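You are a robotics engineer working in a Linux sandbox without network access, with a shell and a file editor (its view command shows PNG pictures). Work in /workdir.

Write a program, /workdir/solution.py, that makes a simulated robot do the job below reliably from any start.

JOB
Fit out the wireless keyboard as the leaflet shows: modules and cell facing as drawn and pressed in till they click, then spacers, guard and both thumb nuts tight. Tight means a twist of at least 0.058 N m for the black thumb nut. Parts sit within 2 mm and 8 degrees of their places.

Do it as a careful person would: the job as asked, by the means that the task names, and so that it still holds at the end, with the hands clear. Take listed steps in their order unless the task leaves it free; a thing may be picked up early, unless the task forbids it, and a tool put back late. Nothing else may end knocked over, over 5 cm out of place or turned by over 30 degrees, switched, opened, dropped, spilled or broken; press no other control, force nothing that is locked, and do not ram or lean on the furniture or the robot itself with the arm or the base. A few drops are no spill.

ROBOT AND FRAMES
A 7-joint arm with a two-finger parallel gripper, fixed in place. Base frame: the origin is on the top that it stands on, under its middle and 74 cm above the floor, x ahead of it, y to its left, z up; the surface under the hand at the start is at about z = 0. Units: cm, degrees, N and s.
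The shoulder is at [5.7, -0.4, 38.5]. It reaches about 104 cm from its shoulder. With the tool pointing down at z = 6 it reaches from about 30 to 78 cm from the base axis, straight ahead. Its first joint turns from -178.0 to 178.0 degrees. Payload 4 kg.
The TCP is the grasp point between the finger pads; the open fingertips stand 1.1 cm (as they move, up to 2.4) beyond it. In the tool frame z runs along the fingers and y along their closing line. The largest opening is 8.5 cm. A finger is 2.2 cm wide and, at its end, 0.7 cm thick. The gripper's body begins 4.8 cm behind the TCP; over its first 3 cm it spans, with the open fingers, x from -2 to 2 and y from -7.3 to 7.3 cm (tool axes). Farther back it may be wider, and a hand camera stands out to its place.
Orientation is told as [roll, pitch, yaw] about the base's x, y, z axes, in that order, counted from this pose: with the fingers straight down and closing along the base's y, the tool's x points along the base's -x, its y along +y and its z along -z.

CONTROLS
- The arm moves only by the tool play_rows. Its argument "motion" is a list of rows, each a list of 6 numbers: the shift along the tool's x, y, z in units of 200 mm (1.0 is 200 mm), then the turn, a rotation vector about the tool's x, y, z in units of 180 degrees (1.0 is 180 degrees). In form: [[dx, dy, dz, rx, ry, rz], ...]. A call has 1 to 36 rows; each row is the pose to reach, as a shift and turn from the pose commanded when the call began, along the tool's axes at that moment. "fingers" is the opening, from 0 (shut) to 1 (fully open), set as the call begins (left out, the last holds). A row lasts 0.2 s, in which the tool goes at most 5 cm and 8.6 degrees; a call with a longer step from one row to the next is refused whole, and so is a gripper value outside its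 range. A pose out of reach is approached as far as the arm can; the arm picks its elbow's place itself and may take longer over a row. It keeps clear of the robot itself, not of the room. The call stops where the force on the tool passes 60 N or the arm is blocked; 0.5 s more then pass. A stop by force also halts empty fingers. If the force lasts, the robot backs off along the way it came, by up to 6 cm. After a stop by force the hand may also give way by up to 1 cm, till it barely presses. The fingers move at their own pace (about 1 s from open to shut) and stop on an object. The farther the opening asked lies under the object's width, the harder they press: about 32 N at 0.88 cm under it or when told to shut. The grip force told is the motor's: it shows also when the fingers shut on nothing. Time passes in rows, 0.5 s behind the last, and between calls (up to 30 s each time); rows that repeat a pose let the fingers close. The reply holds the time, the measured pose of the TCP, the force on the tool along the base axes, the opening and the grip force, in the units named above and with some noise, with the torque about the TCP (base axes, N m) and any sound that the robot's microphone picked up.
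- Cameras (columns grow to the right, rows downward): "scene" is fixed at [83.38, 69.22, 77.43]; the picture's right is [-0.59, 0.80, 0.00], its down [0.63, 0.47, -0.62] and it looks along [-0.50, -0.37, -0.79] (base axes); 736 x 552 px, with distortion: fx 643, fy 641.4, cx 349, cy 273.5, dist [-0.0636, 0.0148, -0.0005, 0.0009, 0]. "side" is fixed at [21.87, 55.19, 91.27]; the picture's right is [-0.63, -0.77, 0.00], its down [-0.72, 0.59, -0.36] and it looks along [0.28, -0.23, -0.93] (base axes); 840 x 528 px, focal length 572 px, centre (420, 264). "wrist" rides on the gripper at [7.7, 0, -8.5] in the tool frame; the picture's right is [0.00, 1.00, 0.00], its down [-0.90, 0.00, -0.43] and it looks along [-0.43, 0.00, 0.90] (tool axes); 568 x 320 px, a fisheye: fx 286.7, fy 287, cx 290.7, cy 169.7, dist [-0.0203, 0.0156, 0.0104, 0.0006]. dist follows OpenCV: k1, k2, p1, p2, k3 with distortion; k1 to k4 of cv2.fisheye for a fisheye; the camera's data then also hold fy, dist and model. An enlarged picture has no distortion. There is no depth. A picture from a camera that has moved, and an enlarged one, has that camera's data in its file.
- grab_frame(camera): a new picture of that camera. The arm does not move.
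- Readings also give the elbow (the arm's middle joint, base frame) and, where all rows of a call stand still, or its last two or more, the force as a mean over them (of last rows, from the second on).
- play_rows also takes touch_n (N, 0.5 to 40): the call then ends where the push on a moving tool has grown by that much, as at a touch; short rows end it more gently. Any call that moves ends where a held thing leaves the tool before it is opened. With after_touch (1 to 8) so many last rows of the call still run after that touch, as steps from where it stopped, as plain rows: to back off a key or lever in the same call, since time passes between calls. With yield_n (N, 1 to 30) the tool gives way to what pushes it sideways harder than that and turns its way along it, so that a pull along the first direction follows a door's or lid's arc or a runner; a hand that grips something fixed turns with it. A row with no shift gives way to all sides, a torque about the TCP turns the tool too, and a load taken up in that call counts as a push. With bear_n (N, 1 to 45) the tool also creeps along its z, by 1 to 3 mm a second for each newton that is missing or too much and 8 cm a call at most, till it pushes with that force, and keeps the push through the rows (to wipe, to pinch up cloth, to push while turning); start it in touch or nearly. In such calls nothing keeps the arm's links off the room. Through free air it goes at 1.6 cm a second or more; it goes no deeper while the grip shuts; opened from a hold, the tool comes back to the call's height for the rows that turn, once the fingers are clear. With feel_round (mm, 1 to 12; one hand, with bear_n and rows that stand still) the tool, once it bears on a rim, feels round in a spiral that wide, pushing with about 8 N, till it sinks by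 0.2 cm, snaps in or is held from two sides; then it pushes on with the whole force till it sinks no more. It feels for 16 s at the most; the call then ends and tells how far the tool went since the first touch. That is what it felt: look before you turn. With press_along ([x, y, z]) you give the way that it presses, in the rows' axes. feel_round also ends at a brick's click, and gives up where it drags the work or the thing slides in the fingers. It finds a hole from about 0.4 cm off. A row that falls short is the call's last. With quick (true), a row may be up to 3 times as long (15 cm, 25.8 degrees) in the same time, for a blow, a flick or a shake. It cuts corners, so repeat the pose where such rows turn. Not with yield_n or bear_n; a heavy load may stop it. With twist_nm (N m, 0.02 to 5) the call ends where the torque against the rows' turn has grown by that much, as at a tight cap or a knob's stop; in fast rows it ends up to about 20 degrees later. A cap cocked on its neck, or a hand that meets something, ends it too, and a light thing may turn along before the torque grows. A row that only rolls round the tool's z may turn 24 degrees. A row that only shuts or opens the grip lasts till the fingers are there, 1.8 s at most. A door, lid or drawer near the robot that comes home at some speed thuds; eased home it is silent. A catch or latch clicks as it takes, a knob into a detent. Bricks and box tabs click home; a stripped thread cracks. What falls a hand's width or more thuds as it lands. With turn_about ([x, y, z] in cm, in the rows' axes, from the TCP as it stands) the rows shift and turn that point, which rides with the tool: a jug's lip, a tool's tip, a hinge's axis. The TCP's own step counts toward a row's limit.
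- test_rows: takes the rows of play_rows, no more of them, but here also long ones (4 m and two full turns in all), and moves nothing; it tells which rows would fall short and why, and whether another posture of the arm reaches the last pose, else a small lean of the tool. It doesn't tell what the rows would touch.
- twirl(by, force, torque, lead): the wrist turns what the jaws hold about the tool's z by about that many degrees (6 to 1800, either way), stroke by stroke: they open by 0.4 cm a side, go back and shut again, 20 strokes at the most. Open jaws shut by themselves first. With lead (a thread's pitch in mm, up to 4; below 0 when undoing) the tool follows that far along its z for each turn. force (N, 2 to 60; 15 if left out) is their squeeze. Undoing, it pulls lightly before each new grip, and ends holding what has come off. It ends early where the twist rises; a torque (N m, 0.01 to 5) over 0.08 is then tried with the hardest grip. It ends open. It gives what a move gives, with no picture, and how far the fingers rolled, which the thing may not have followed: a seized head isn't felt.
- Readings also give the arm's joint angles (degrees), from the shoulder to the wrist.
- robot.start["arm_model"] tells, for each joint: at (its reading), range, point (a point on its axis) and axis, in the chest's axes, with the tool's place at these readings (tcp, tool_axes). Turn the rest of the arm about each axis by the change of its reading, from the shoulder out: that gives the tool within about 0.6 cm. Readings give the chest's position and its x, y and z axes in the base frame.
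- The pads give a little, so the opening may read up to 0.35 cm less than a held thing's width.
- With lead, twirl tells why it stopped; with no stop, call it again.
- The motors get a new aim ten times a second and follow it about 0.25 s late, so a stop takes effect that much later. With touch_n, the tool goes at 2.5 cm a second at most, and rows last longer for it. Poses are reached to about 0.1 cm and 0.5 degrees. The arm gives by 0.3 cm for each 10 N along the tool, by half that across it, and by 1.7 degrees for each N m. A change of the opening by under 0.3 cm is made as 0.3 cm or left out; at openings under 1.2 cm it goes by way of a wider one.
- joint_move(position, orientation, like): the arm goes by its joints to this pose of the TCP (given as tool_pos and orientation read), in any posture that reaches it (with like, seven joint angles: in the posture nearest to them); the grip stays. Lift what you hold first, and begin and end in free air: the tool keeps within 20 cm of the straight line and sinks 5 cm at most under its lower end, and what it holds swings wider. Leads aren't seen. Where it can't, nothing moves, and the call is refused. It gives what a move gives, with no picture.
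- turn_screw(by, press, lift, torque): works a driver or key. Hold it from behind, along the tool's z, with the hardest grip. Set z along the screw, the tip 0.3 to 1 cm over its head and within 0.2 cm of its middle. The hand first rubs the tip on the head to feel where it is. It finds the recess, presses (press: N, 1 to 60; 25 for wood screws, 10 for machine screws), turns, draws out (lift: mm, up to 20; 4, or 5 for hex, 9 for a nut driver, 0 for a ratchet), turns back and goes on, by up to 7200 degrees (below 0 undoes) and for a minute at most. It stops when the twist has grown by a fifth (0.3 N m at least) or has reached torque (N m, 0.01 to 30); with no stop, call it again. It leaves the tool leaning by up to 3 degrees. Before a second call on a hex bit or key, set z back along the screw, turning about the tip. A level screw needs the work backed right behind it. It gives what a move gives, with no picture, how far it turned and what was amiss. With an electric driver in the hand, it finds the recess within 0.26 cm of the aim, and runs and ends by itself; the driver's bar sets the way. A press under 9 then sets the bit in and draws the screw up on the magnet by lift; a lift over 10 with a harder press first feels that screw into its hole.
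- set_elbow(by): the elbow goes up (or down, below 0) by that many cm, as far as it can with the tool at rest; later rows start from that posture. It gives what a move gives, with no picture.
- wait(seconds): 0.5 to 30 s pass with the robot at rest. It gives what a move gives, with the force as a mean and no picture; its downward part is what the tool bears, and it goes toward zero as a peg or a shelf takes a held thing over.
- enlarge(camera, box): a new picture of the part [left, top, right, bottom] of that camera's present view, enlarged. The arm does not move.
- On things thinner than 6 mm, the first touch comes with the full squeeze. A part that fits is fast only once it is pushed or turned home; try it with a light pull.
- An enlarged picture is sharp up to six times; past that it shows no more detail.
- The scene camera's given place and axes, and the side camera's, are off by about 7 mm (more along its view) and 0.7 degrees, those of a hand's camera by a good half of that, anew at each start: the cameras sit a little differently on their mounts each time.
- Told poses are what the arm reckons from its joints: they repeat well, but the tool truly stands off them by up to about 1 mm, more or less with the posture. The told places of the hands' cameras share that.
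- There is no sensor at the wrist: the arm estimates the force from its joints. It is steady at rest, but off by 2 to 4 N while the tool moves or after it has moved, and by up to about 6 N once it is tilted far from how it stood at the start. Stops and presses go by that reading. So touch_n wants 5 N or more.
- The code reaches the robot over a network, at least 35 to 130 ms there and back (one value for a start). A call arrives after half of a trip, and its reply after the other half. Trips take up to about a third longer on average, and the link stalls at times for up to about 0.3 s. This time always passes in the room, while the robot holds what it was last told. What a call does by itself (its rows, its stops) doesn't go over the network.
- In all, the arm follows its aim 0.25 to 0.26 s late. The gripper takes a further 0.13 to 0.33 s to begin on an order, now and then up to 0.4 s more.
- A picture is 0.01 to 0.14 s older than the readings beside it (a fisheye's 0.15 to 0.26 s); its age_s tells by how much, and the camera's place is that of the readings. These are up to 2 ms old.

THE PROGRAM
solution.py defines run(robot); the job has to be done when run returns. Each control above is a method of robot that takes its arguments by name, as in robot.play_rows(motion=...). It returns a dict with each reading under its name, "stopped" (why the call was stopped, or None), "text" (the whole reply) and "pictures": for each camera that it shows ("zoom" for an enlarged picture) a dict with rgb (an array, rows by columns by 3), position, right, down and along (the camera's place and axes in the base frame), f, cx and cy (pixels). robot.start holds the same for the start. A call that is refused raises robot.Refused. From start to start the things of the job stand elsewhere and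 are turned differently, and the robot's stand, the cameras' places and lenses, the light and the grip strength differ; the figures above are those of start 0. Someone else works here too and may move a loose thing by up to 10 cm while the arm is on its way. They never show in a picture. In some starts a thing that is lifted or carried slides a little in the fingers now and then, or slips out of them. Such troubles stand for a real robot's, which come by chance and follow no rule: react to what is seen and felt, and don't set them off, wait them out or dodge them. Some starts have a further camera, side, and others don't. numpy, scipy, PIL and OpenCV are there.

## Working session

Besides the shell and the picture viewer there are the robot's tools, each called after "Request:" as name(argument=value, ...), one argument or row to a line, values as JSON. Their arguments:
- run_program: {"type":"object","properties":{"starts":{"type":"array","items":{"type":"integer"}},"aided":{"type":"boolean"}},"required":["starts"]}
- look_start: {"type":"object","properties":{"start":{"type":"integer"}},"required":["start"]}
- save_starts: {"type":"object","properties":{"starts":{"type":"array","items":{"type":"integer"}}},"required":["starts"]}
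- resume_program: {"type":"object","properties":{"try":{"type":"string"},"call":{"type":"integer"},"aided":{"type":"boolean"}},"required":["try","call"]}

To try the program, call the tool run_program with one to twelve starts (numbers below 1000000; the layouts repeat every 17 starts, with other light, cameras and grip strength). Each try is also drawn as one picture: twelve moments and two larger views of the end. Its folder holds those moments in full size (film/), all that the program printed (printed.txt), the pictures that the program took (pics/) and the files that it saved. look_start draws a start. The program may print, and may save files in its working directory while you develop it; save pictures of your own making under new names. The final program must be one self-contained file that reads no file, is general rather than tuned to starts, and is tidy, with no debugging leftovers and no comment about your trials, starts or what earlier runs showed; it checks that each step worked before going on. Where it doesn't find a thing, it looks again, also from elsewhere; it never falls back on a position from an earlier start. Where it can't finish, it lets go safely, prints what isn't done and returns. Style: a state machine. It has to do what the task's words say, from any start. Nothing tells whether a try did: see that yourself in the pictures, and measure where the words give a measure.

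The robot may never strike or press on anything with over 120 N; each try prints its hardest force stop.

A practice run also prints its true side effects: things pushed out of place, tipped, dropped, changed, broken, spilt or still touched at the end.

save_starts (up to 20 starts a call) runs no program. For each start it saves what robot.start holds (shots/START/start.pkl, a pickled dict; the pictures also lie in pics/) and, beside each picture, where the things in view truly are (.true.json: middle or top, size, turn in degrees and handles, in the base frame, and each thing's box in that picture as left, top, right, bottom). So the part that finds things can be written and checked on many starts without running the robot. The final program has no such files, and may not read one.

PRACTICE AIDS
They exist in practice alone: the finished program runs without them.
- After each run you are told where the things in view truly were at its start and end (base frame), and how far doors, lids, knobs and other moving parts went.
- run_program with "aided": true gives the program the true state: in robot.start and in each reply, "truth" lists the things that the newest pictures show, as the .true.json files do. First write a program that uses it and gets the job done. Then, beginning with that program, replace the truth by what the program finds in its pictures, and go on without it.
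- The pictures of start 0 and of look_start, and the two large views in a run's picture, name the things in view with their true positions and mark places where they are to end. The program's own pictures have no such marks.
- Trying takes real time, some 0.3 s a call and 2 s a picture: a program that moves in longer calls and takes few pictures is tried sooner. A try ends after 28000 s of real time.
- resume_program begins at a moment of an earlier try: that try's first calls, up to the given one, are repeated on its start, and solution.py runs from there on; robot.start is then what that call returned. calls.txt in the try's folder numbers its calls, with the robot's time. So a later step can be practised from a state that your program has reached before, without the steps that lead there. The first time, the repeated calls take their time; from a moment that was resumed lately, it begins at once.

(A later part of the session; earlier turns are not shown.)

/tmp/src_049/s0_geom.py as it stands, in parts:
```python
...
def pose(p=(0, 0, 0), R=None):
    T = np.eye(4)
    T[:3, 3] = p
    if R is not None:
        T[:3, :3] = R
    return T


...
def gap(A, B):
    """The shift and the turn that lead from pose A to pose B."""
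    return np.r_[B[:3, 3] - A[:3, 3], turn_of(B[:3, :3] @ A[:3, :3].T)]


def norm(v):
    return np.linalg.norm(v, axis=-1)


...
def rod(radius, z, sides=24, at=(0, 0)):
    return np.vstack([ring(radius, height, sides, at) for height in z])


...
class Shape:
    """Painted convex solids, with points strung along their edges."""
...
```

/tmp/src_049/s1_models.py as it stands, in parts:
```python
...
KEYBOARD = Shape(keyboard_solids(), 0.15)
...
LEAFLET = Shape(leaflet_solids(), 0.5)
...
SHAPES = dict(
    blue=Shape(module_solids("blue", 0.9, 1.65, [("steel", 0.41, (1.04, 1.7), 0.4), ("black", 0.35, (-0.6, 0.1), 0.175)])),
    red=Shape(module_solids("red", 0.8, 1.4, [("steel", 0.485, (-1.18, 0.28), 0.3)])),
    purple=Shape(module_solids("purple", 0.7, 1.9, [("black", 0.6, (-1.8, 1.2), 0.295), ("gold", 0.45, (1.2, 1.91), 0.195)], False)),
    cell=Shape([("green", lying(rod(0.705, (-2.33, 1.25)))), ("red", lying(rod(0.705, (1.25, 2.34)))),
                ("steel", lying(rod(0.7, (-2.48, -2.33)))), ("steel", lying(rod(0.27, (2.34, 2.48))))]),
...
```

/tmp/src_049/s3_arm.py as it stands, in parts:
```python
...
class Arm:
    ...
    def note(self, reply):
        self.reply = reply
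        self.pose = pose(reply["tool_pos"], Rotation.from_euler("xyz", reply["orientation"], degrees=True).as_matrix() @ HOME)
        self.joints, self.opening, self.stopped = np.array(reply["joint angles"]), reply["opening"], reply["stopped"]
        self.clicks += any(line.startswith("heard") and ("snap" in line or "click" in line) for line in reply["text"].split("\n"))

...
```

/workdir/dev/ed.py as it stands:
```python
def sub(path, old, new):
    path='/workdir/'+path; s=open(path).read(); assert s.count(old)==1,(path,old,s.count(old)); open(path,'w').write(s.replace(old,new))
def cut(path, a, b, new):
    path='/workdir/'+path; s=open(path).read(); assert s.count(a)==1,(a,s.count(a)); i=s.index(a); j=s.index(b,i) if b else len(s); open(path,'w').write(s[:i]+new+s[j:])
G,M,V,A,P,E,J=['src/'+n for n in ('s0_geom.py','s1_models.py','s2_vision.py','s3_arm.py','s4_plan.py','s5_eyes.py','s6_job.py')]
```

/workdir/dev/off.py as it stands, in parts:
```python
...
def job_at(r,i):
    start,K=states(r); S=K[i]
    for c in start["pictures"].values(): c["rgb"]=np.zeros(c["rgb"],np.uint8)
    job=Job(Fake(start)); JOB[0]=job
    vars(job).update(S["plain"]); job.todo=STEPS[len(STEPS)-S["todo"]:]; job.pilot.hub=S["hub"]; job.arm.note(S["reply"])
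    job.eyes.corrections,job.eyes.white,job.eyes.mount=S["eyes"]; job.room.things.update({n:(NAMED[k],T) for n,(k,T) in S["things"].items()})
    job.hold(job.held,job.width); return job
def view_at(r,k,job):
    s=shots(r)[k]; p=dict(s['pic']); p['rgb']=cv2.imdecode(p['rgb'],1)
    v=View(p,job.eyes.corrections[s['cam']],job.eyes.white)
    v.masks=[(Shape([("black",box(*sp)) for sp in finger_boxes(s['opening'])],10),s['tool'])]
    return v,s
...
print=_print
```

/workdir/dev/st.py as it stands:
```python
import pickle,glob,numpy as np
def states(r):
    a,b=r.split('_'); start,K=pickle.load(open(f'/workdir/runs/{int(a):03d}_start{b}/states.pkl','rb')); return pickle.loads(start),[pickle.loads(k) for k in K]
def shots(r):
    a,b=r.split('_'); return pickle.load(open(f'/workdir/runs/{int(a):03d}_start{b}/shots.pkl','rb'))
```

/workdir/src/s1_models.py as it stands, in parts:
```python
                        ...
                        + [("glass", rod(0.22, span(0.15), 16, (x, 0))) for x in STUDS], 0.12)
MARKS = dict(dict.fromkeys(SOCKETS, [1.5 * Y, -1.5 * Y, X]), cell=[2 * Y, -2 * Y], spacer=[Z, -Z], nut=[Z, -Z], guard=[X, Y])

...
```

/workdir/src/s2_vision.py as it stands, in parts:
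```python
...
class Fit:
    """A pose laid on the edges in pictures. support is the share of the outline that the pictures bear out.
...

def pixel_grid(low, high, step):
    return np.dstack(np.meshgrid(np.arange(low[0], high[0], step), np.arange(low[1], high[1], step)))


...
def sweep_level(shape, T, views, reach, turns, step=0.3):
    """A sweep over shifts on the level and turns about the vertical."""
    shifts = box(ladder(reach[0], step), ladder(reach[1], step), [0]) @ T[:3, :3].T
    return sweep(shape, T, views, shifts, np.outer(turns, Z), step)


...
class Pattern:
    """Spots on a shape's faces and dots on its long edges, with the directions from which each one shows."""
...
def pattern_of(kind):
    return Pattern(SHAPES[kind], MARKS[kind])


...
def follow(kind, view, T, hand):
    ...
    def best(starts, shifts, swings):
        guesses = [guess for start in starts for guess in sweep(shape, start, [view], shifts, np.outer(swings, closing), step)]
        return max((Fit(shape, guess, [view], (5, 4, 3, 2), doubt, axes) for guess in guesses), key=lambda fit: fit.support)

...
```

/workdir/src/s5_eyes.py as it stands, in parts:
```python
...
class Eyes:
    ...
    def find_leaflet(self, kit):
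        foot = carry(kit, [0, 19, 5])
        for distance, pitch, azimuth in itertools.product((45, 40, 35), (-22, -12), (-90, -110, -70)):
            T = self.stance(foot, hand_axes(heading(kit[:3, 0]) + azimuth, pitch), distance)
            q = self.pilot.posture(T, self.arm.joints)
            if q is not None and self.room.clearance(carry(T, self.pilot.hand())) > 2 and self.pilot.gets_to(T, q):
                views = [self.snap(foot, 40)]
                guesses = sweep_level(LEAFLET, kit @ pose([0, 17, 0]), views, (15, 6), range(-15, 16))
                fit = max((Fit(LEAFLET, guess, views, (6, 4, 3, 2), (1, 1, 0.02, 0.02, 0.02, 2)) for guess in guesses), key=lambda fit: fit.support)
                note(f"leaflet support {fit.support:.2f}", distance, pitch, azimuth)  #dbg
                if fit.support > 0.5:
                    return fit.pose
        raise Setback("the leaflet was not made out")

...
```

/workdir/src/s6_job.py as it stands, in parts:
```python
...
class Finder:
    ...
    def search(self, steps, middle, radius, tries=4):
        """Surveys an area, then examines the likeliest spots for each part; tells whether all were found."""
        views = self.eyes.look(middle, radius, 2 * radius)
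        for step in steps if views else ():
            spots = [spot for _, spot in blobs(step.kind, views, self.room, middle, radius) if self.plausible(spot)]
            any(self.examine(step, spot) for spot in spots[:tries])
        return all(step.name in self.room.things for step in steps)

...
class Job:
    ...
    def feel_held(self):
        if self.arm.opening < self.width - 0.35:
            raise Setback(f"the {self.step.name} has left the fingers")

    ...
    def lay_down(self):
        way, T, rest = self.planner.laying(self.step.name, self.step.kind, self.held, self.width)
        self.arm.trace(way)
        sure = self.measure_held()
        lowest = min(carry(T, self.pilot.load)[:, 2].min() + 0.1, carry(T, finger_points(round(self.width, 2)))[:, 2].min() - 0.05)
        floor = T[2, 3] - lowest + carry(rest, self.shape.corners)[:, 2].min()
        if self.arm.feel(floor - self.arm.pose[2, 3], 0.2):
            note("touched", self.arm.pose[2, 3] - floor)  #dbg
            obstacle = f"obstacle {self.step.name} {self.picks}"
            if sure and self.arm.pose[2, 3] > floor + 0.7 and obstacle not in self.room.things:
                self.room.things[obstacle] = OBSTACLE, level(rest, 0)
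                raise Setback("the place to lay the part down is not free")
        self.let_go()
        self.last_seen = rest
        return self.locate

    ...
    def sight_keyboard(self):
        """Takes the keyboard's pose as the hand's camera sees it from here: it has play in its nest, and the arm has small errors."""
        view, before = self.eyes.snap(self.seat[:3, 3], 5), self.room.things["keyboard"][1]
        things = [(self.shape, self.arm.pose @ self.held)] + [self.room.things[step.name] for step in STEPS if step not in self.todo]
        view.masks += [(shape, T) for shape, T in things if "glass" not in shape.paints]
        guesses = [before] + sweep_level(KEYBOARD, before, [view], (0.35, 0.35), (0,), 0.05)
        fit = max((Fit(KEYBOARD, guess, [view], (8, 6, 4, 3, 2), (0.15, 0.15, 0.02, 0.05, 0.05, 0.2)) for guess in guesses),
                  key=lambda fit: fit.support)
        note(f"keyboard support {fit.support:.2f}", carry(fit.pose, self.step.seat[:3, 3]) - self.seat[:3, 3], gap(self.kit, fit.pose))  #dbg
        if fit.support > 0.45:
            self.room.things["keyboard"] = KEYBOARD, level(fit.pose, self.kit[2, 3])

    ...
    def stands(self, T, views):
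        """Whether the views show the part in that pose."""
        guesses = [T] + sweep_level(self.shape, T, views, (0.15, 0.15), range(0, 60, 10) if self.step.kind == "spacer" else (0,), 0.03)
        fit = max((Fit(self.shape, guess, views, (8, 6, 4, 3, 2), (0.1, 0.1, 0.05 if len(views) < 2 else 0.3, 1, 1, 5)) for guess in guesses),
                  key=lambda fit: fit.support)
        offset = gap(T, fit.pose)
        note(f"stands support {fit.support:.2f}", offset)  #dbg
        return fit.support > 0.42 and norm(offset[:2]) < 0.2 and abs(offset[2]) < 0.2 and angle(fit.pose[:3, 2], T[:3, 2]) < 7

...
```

```bash
cd /workdir && python - <<'EOF'
exec(open('/workdir/dev/ed.py').read())
sub(M,'''MARKS = dict(''','''
# In a search, a knob with ten sides stands for the nut: its upright edges answer to the lines of the knurling.
LOOKS = dict(SHAPES, nut=Shape([("black", rod(0.81, (-0.32, 0.38), 10)), ("black", rod(0.44, (-0.88, -0.32))), ("hole", rod(0.21, (-0.882, 0.382)))]))
MARKS = dict(''')
sub(V,'Pattern(SHAPES[kind], MARKS[kind])','Pattern(LOOKS[kind], MARKS[kind])')
sub(V,'''def pixel_grid(low, high, step):''','''def firmest(shape, guesses, *terms):
    """Of the fits that start from these guesses, the one with the most support."""
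    return max((Fit(shape, guess, *terms) for guess in guesses), key=lambda fit: fit.support)


def pixel_grid(low, high, step):''')
sub(V,'''        return max((Fit(shape, guess, [view], (5, 4, 3, 2), doubt, axes) for guess in guesses), key=lambda fit: fit.support)''',
'''        return firmest(shape, guesses, [view], (5, 4, 3, 2), doubt, axes)''')
sub(E,'''                fit = max((Fit(LEAFLET, guess, views, (6, 4, 3, 2), (1, 1, 0.02, 0.02, 0.02, 2)) for guess in guesses), key=lambda fit: fit.support)''',
'''                fit = firmest(LEAFLET, guesses, views, (6, 4, 3, 2), (1, 1, 0.02, 0.02, 0.02, 2))''')
sub(J,'''        fit = max((Fit(KEYBOARD, guess, [view], (8, 6, 4, 3, 2), (0.15, 0.15, 0.02, 0.05, 0.05, 0.2)) for guess in guesses),
                  key=lambda fit: fit.support)''','''        fit = firmest(KEYBOARD, guesses, [view], (8, 6, 4, 3, 2), (0.15, 0.15, 0.02, 0.05, 0.05, 0.2))''')
sub(J,'''        fit = max((Fit(self.shape, guess, views, (8, 6, 4, 3, 2), (0.1, 0.1, 0.05 if len(views) < 2 else 0.3, 1, 1, 5)) for guess in guesses),
                  key=lambda fit: fit.support)''','''        fit = firmest(self.shape, guesses, views, (8, 6, 4, 3, 2), (0.1, 0.1, 0.05 if len(views) < 2 else 0.3, 1, 1, 5))''')
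sub(J,'''            note("touched", self.arm.pose[2, 3] - floor)  #dbg
''','''            note("touched", self.arm.pose[2, 3] - floor)  #dbg
            self.feel_held()
''')
EOF
cat > dev/t52.py <<'EOF'
exec(open('/workdir/dev/off.py').read())
import re,time
part=int(sys.argv[1]); n=0
for d in sorted(glob.glob('/workdir/runs/0[45]*_start*/'))[part::2]:
    if not os.path.exists(d+'log.txt') or not os.path.exists(d+'states.pkl'): continue
    m=re.search(r'(\d+)_start(\d+)',d); r=f'{int(m[1])}_{m[2]}'
    if int(m[1])<49: continue
    last=None
    for line in open(d+'log.txt').read().split('\n'):
        m=re.search(r'== \[(\d+)\] call \d+ (\w+) (.*?) t=',line)
        if m: state=int(m[1]); cur=m[3]
        m=re.search(r'hover support ([\d.]+)',line)
        if m:
            job=job_at(r,state); S,T=job.room.things[cur]; v=[view_at(r,last,job)[0]]
            a=Fit(S,T,v,(14,10,6,4,3,2),(0.15,0.15,0.02,0.3,0.3,2)); t=time.time()
            b=firmest(S,[T]+sweep_level(S,T,v,(0.25,0.25),np.arange(-2,3)/S.bulk,0.03),v,(6,4,3,2),(0.15,0.15,0.02,0.3,0.3,2)); t=time.time()-t
            print(r,last,cur.split()[-1] if 'module' not in cur else cur.split()[0],f'{a.support:.2f} {b.support:.2f} {norm(gap(T,a.pose)[:3]):.2f} {norm(gap(T,b.pose)[:3]):.2f} {norm(gap(a.pose,b.pose)[:3]):.2f} {norm(gap(a.pose,b.pose)[3:]):.1f} {t:.1f}',flush=True)
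        p=re.findall(r'\(pic (\d+)\)',line)
        if p: last=int(p[-1])
EOF
(timeout 560 python dev/t52.py 0 > /tmp/a1.txt 2>&1 &); timeout 560 python dev/t52.py 1 > /tmp/a2.txt 2>&1; sleep 15; cat /tmp/a1.txt /tmp/a2.txt | wc -l; cat /tmp/a1.txt /tmp/a2.txt | awk '$4<0.56 || $5<0.56 || $8>0.04 || $9>1.2 || $5<$4-0.04'; cat /tmp/a1.txt /tmp/a2.txt | awk '{a+=$4;b+=$5;t+=$10} END{print a/NR,b/NR,t/NR}'
```

```text
462
49_114 91 nut 0.53 0.53 0.05 0.05 0.00 0.0 0.1
49_114 96 nut 0.63 0.59 0.12 0.11 0.09 0.2 0.1
49_114 101 nut 0.62 0.65 0.06 0.07 0.06 0.1 0.1
49_116 89 nut 0.53 0.59 0.07 0.07 0.09 0.2 0.1
49_116 94 nut 0.58 0.63 0.12 0.12 0.00 1.9 0.1
49_116 100 nut 0.50 0.60 0.10 0.10 0.00 1.9 0.1
49_122 85 nut 0.62 0.67 0.08 0.08 0.00 1.6 0.1
49_122 91 nut 0.59 0.61 0.09 0.09 0.00 1.9 0.1
49_122 97 nut 0.54 0.57 0.10 0.10 0.00 0.0 0.1
49_124 64 cell 0.61 0.71 0.09 0.15 0.15 0.4 0.1
49_124 71 spacer 0.41 0.43 0.06 0.05 0.03 0.0 0.1
49_124 94 nut 0.64 0.68 0.04 0.05 0.00 1.9 0.1
50_126 98 nut 0.68 0.68 0.01 0.01 0.01 2.2 0.1
50_126 104 nut 0.56 0.65 0.02 0.07 0.07 0.1 0.1
50_126 114 nut 0.54 0.52 0.05 0.03 0.06 1.9 0.1
50_126 129 nut 0.63 0.57 0.11 0.07 0.05 0.3 0.1
50_126 139 nut 0.55 0.56 0.03 0.03 0.04 1.4 0.1
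50_126 144 nut 0.54 0.54 0.06 0.05 0.00 0.0 0.1
50_126 149 nut 0.52 0.59 0.03 0.03 0.02 0.9 0.1
50_126 154 nut 0.52 0.53 0.00 0.05 0.04 0.4 0.1
50_126 164 nut 0.67 0.61 0.09 0.08 0.01 0.4 0.1
50_126 169 nut 0.49 0.51 0.03 0.03 0.02 0.7 0.1
50_128 93 nut 0.68 0.76 0.05 0.05 0.01 2.0 0.1
50_132 82 guard 0.69 0.79 0.09 0.05 0.05 0.3 0.1
50_132 88 nut 0.57 0.60 0.05 0.04 0.01 2.1 0.1
50_132 94 nut 0.63 0.66 0.03 0.03 0.01 2.0 0.1
50_134 62 spacer 0.21 0.82 0.11 0.18 0.18 0.5 0.1
50_134 85 nut 0.57 0.65 0.04 0.04 0.00 1.8 0.1
50_134 96 nut 0.55 0.57 0.13 0.13 0.00 0.9 0.1
50_136 74 spacer 0.02 0.05 0.06 0.25 0.27 0.0 0.1
50_136 99 nut 0.61 0.66 0.00 0.00 0.00 2.1 0.1
51_126 10 nut 0.55 0.55 0.06 0.06 0.00 0.0 0.1
52_139 89 nut 0.61 0.64 0.02 0.02 0.01 2.3 0.1
52_139 95 nut 0.54 0.53 0.10 0.10 0.00 0.0 0.1
52_141 63 cell 0.68 0.76 0.03 0.09 0.08 0.3 0.1
52_141 70 spacer 0.46 0.46 0.05 0.06 0.03 0.7 0.1
52_141 99 nut 0.51 0.55 0.06 0.06 0.00 1.8 0.1
52_141 105 nut 0.59 0.62 0.04 0.04 0.00 2.3 0.1
52_143 63 purple 0.87 0.98 0.02 0.03 0.05 0.0 0.1
52_143 105 nut 0.25 0.35 0.04 0.27 0.25 2.1 0.1
52_143 108 nut 0.32 0.31 0.01 0.27 0.26 2.3 0.1
52_143 111 nut 0.27 0.36 0.02 0.26 0.24 0.9 0.1
52_143 119 nut 0.65 0.70 0.03 0.03 0.01 2.3 0.1
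52_143 139 nut 0.60 0.66 0.04 0.04 0.01 2.1 0.1
52_145 94 nut 0.70 0.69 0.09 0.09 0.00 1.6 0.1
52_147 57 purple 0.71 0.85 0.17 0.13 0.27 0.2 0.1
52_147 62 purple 0.02 0.03 0.02 0.23 0.21 0.0 0.1
52_147 109 nut 0.61 0.65 0.05 0.05 0.00 2.1 0.1
49_115 91 nut 0.60 0.61 0.02 0.03 0.00 2.2 0.1
49_117 53 purple 0.81 0.94 0.02 0.06 0.06 0.2 0.1
49_117 59 cell 0.70 0.72 0.01 0.07 0.06 0.1 0.1
49_117 72 spacer 0.61 0.81 0.17 0.12 0.18 0.3 0.1
49_117 104 nut 0.69 0.72 0.03 0.03 0.00 1.8 0.1
49_119 33 blue 0.33 0.87 0.07 0.10 0.06 0.2 0.3
49_119 56 purple 0.37 0.89 0.14 0.21 0.10 0.6 0.1
49_119 102 nut 0.55 0.56 0.10 0.11 0.00 1.9 0.1
49_121 70 spacer 0.87 0.88 0.04 0.03 0.05 0.1 0.1
49_121 98 nut 0.64 0.71 0.07 0.06 0.00 2.3 0.1
49_123 49 red 0.06 0.06 0.05 0.03 0.04 0.3 0.1
49_123 103 nut 0.52 0.55 0.02 0.02 0.00 1.9 0.1
49_123 108 nut 0.54 0.57 0.01 0.02 0.00 1.9 0.1
49_125 79 nut 0.62 0.62 0.06 0.05 0.01 2.1 0.1
50_127 47 purple 0.31 0.49 0.07 0.15 0.11 0.5 0.1
50_127 74 spacer 0.82 0.92 0.19 0.14 0.22 0.1 0.1
50_127 81 spacer 0.97 0.99 0.20 0.15 0.22 0.1 0.1
50_131 41 red 0.77 0.78 0.08 0.07 0.06 0.1 0.1
50_131 83 nut 0.54 0.56 0.02 0.03 0.01 0.1 0.1
50_131 88 nut 0.49 0.53 0.03 0.06 0.06 0.3 0.1
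50_131 93 nut 0.25 0.27 0.01 0.33 0.33 0.6 0.1
50_131 96 nut 0.55 0.53 0.07 0.07 0.00 0.0 0.1
50_131 106 nut 0.57 0.59 0.07 0.07 0.01 1.7 0.1
50_131 112 nut 0.62 0.65 0.07 0.07 0.00 1.9 0.1
50_133 63 cell 0.70 0.62 0.08 0.06 0.02 0.3 0.1
50_133 94 nut 0.66 0.67 0.05 0.07 0.06 0.8 0.1
50_133 99 nut 0.64 0.68 0.07 0.07 0.00 1.7 0.1
50_135 47 purple 0.05 0.04 0.01 0.26 0.27 3.5 0.1
52_138 70 spacer 0.79 0.86 0.11 0.08 0.11 0.0 0.0
52_138 98 nut 0.62 0.64 0.02 0.02 0.00 2.3 0.1
52_140 88 nut 0.65 0.70 0.03 0.02 0.01 2.3 0.1
52_140 93 nut 0.73 0.77 0.06 0.05 0.00 2.1 0.1
52_142 85 nut 0.61 0.62 0.07 0.07 0.00 1.8 0.1
52_144 47 purple 0.36 0.70 0.02 0.14 0.12 1.4 0.1
52_144 50 purple 0.33 0.66 0.03 0.14 0.12 1.7 0.1
52_144 53 purple 0.31 0.62 0.03 0.12 0.10 0.9 0.1
52_144 56 purple 0.34 0.63 0.05 0.17 0.12 1.2 0.1
52_144 59 purple 0.47 0.68 0.03 0.10 0.07 0.3 0.1
52_144 62 purple 0.38 0.72 0.04 0.12 0.12 1.3 0.1
52_144 112 nut 0.60 0.66 0.02 0.02 0.01 1.8 0.1
52_146 33 blue 0.71 0.61 0.12 0.17 0.07 0.1 0.2
52_146 38 blue 0.91 0.91 0.09 0.08 0.07 0.2 0.3
52_146 50 red 0.54 0.89 0.05 0.11 0.06 0.1 0.1
52_146 104 nut 0.66 0.68 0.06 0.06 0.00 1.8 0.1
52_148 98 nut 0.50 0.49 0.09 0.09 0.00 0.0 0.1
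52_148 103 nut 0.56 0.54 0.04 0.04 0.00 0.0 0.1
0.775779 0.795065 0.122511
```

```bash
cd /workdir && wc -l src/* && grep -n "def pick" -A90 src/s6_job.py
```

```text
   187 src/s0_geom.py
   110 src/s1_models.py
   359 src/s2_vision.py
   202 src/s3_arm.py
   423 src/s4_plan.py
   157 src/s5_eyes.py
   492 src/s6_job.py
  1930 total
185:    def pick(self):
186-        name, kind = self.step.name, self.step.kind
187-        self.last_seen = T = self.room.things[name][1]
188-        self.picks, self.clicks, self.presses = self.picks + 1, self.arm.clicks, 0
189-        if self.picks > MOST_PICKS:
190-            return self.finish
191-        grasp = self.planner.choose(name, kind, T, self.shunned)
192-        if grasp is None:
193-            raise Setback(f"there is no room to grip the {name}")
194-        note(f"grasp width {grasp.width:.1f} open {grasp.opening:.1f} lean {angle((T @ grasp.grip)[:3, 2], -Z):.0f} work {grasp.work:.1f} cost {grasp.cost:.2f}")  #dbg
195-        self.arm.fingers(grasp.opening)
196-        self.pilot.travel(nudged(T @ grasp.grip, Z * HOVER), grasp.posture)
197-        fit = Fit(self.shape, T, [self.snap(T)], (14, 10, 6, 4, 3, 2), (0.15, 0.15, 0.02, 0.3, 0.3, 2))
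198-        note(f"hover support {fit.support:.2f}", gap(T, fit.pose))  #dbg
199-        if fit.support < 0.4 or norm(gap(T, fit.pose)[:3]) > 0.3:
200-            raise Setback(f"the {name} is not where it was")
201-        T = fit.pose
202-        self.shunned.append(T @ grasp.grip)
203-        self.reach_down(T @ grasp.grip, grasp)
204-        self.arm.fingers(self.shut)
205-        note("shut", self.arm.opening, self.arm.reply["grasp_force"])  #dbg
206-        width = max(self.arm.opening, EMPTY + 0.35) if grasp.work == ROUGH_WORK else grasp.width
207-        if abs(self.arm.opening - width) > 0.3:
208-            self.arm.fingers(grasp.opening)
209-            raise Setback(f"the fingers did not close on the {name} as planned")
210-        del self.room.things[name]
211-        self.hold(inverse(self.arm.pose) @ T, width)
212-        self.arm.glide(nudged(self.arm.pose, Z * HOVER), 0.7)
213-        if not self.measure_held():
214-            raise Setback(f"the {name} was not made out between the fingers")
215-        if self.picks < 4:
216-            self.shunned.pop()
217-        return self.lay_down if grasp.work else self.bring
218-
219-    def reach_down(self, T, grasp):
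220-        """Lowers the open fingers round the part; where they must come close to the floor, they feel for it."""
221-        self.arm.settle(nudged(T, Z * HOVER))
222-        if self.arm.feel(0.15 - HOVER, 0.25) and self.arm.pose[2, 3] > T[2, 3] + 0.3:
223-            raise Setback("the fingers met something on the way down")
224-        shut, spread = (carry(T, finger_points(round(opening, 2))) for opening in (grasp.width, grasp.opening))
225-        spare = (shut[:, 2] - self.room.floor(shut[:, :2], ("board",))).min()
226-        growth = spread[:, 2].min() - shut[:, 2].min()
227-        if spare < 0.2 and self.arm.feel(-(spare + growth + 0.5), 0.08):
228-            note(f"floor felt; spare {spare:.2f} growth {growth:.2f} change {self.arm.pose[2, 3] - T[2, 3] + growth + spare:.2f}")  #dbg
229-            return
230-        self.arm.glide(T, 0.2)
231-        self.arm.settle(T)
232-
233-    def hold(self, held, width):
234-        self.held, self.width = held, width
235-        self.pilot.load = np.zeros((0, 3)) if held is None else carry(held, self.shape.corners)
236-
237-    def snap(self, T):
238-        return self.eyes.snap(T[:3, 3], 20 if self.step.kind == "guard" else self.shape.radius + 1.0)
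239-
240-    def feel_held(self):
241-        if self.arm.opening < self.width - 0.35:
242-            raise Setback(f"the {self.step.name} has left the fingers")
243-
244-    def measure_held(self):
245-        """Looks where the part is between the fingers; tells whether it was made out."""
246-        self.arm.rest()
247-        self.feel_held()
248-        T = self.arm.pose @ self.held
249-        fit = follow(self.step.kind, self.snap(T), T, self.arm.pose)
250-        note(f"held support {fit.support:.2f}", gap(self.held, inverse(self.arm.pose) @ fit.pose))  #dbg
251-        if fit.support > 0.42:
252-            self.hold(inverse(self.arm.pose) @ fit.pose, self.width)
253-        return fit.support > 0.42
254-
255-    def let_go(self):
256-        self.last_seen = self.arm.pose @ self.held
257-        self.arm.fingers(self.width + 0.7)
258-        self.hold(None, 0)
259-        self.arm.rest()
260-        self.arm.glide(nudged(self.arm.pose, Z * HOVER), 0.7)
261-
262-    def lay_down(self):
263-        way, T, rest = self.planner.laying(self.step.name, self.step.kind, self.held, self.width)
264-        self.arm.trace(way)
265-        sure = self.measure_held()
266-        lowest = min(carry(T, self.pilot.load)[:, 2].min() + 0.1, carry(T, finger_points(round(self.width, 2)))[:, 2].min() - 0.05)
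267-        floor = T[2, 3] - lowest + carry(rest, self.shape.corners)[:, 2].min()
268-        if self.arm.feel(floor - self.arm.pose[2, 3], 0.2):
269-            note("touched", self.arm.pose[2, 3] - floor)  #dbg
270-            self.feel_held()
271-            obstacle = f"obstacle {self.step.name} {self.picks}"
272-            if sure and self.arm.pose[2, 3] > floor + 0.7 and obstacle not in self.room.things:
273-                self.room.things[obstacle] = OBSTACLE, level(rest, 0)
274-                raise Setback("the place to lay the part down is not free")
275-        self.let_go()
```

```bash
cd /workdir && cat dev/mk.sh dev/ed.py && grep -n "def firmest" -A20 src/*.py && grep -n "def sweep_level" -A30 src/*.py && cat dev/t52.py
```

```text
cd /workdir; if [ "$1" = final ]; then cat src/s*.py | grep -v '#dbg$' > solution.py; else cat src/s*.py dev/dbg.py $1 > solution.py; fi; python -m py_compile solution.py
def sub(path, old, new):
    path='/workdir/'+path; s=open(path).read(); assert s.count(old)==1,(path,old,s.count(old)); open(path,'w').write(s.replace(old,new))
def cut(path, a, b, new):
    path='/workdir/'+path; s=open(path).read(); assert s.count(a)==1,(a,s.count(a)); i=s.index(a); j=s.index(b,i) if b else len(s); open(path,'w').write(s[:i]+new+s[j:])
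G,M,V,A,P,E,J=['src/'+n for n in ('s0_geom.py','s1_models.py','s2_vision.py','s3_arm.py','s4_plan.py','s5_eyes.py','s6_job.py')]
src/s2_vision.py:122:def firmest(shape, guesses, *terms):
src/s2_vision.py-123-    """Of the fits that start from these guesses, the one with the most support."""
src/s2_vision.py-124-    return max((Fit(shape, guess, *terms) for guess in guesses), key=lambda fit: fit.support)
src/s2_vision.py-125-
src/s2_vision.py-126-
src/s2_vision.py-127-def pixel_grid(low, high, step):
src/s2_vision.py-128-    return np.dstack(np.meshgrid(np.arange(low[0], high[0], step), np.arange(low[1], high[1], step)))
src/s2_vision.py-129-
src/s2_vision.py-130-
src/s2_vision.py-131-def slide_onto(shape, T, view, reach, grain=0.15):
src/s2_vision.py-132-    """Slides a drawing of the shape over the picture by up to reach; gives the pose and how alike they are there."""
src/s2_vision.py-133-    middle = carry(T, shape.corners.mean(0))
src/s2_vision.py-134-    step = max(2.0, grain * view.scale(middle))
src/s2_vision.py-135-    corners = view.project(carry(T, shape.corners))
src/s2_vision.py-136-    low, high = np.maximum(corners.min(0), 0), np.minimum(corners.max(0), view.size)
src/s2_vision.py-137-    if (high - low).min() < 8 * step:
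src/s2_vision.py-138-        return T, 0.0
src/s2_vision.py-139-    grid = pixel_grid(low, high, step)
src/s2_vision.py-140-    rays = view.rays(grid.reshape(-1, 2))
src/s2_vision.py-141-    solid, depth = view.cast(shape, T, rays)
src/s2_vision.py-142-    drawing = np.float32([np.mean(COLOURS[paint]) for paint in shape.paints])[solid].reshape(grid.shape[:2])
src/s2_vision.py:173:def sweep_level(shape, T, views, reach, turns, step=0.3):
src/s2_vision.py-174-    """A sweep over shifts on the level and turns about the vertical."""
src/s2_vision.py-175-    shifts = box(ladder(reach[0], step), ladder(reach[1], step), [0]) @ T[:3, :3].T
src/s2_vision.py-176-    return sweep(shape, T, views, shifts, np.outer(turns, Z), step)
src/s2_vision.py-177-
src/s2_vision.py-178-
src/s2_vision.py-179-def tint(colours):
src/s2_vision.py-180-    """Colours in terms that shade changes little: two ratios and a muted brightness."""
src/s2_vision.py-181-    logs = np.log(np.asarray(colours, np.float32) + 10)
src/s2_vision.py-182-    return np.stack([logs[..., 0] - logs[..., 1], logs[..., 2] - logs[..., 1], 0.15 * logs.mean(-1)], -1)
src/s2_vision.py-183-
src/s2_vision.py-184-
src/s2_vision.py-185-def likeness(tints, paint):
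src/s2_vision.py-186-    """From 0 to 1, how well each tint goes with the range of the paint's shades."""
src/s2_vision.py-187-    least = np.full(tints.shape[:-1], np.inf, np.float32)
src/s2_vision.py-188-    shades = tint(SHADES[paint])
src/s2_vision.py-189-    for a, b in zip(shades, shades[1:]):
src/s2_vision.py-190-        share = np.clip((tints - a) @ (b - a) / ((b - a) @ (b - a)), 0, 1)
src/s2_vision.py-191-        least = np.minimum(least, norm(tints - a - share[..., None] * (b - a)))
src/s2_vision.py-192-    return 1 / (1 + (least / 0.1) ** 4)
src/s2_vision.py-193-
src/s2_vision.py-194-
src/s2_vision.py-195-def commonness(tints, examples):
src/s2_vision.py-196-    """From 0 to 1, how usual each tint is among the examples, or among their shadows."""
src/s2_vision.py-197-    def cells(values):
src/s2_vision.py-198-        return tuple(np.clip((values - [-1, -1, 0.3]) / 0.025, 0, [79, 79, 23]).astype(int).reshape(-1, 3).T)
src/s2_vision.py-199-
src/s2_vision.py-200-    counts = np.zeros((80, 80, 24))
src/s2_vision.py-201-    for darker, weight in enumerate((1, 0.6, 0.4, 0.2, 0.1, 0.04)):
src/s2_vision.py-202-        np.add.at(counts, cells(examples - [0, 0, 0.03 * darker]), weight / len(examples))
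src/s2_vision.py-203-    return np.tanh(gaussian_filter(counts, (1.2, 1.2, 0.8))[cells(tints)] / 0.001).reshape(tints.shape[:-1])
exec(open('/workdir/dev/off.py').read())
import re,time
part=int(sys.argv[1]); n=0
for d in sorted(glob.glob('/workdir/runs/0[45]*_start*/'))[part::2]:
    if not os.path.exists(d+'log.txt') or not os.path.exists(d+'states.pkl'): continue
    m=re.search(r'(\d+)_start(\d+)',d); r=f'{int(m[1])}_{m[2]}'
    if int(m[1])<49: continue
    last=None
    for line in open(d+'log.txt').read().split('\n'):
        m=re.search(r'== \[(\d+)\] call \d+ (\w+) (.*?) t=',line)
        if m: state=int(m[1]); cur=m[3]
        m=re.search(r'hover support ([\d.]+)',line)
        if m:
            job=job_at(r,state); S,T=job.room.things[cur]; v=[view_at(r,last,job)[0]]
            a=Fit(S,T,v,(14,10,6,4,3,2),(0.15,0.15,0.02,0.3,0.3,2)); t=time.time()
            b=firmest(S,[T]+sweep_level(S,T,v,(0.25,0.25),np.arange(-2,3)/S.bulk,0.03),v,(6,4,3,2),(0.15,0.15,0.02,0.3,0.3,2)); t=time.time()-t
            print(r,last,cur.split()[-1] if 'module' not in cur else cur.split()[0],f'{a.support:.2f} {b.support:.2f} {norm(gap(T,a.pose)[:3]):.2f} {norm(gap(T,b.pose)[:3]):.2f} {norm(gap(a.pose,b.pose)[:3]):.2f} {norm(gap(a.pose,b.pose)[3:]):.1f} {t:.1f}',flush=True)
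        p=re.findall(r'\(pic (\d+)\)',line)
        if p: last=int(p[-1])
```

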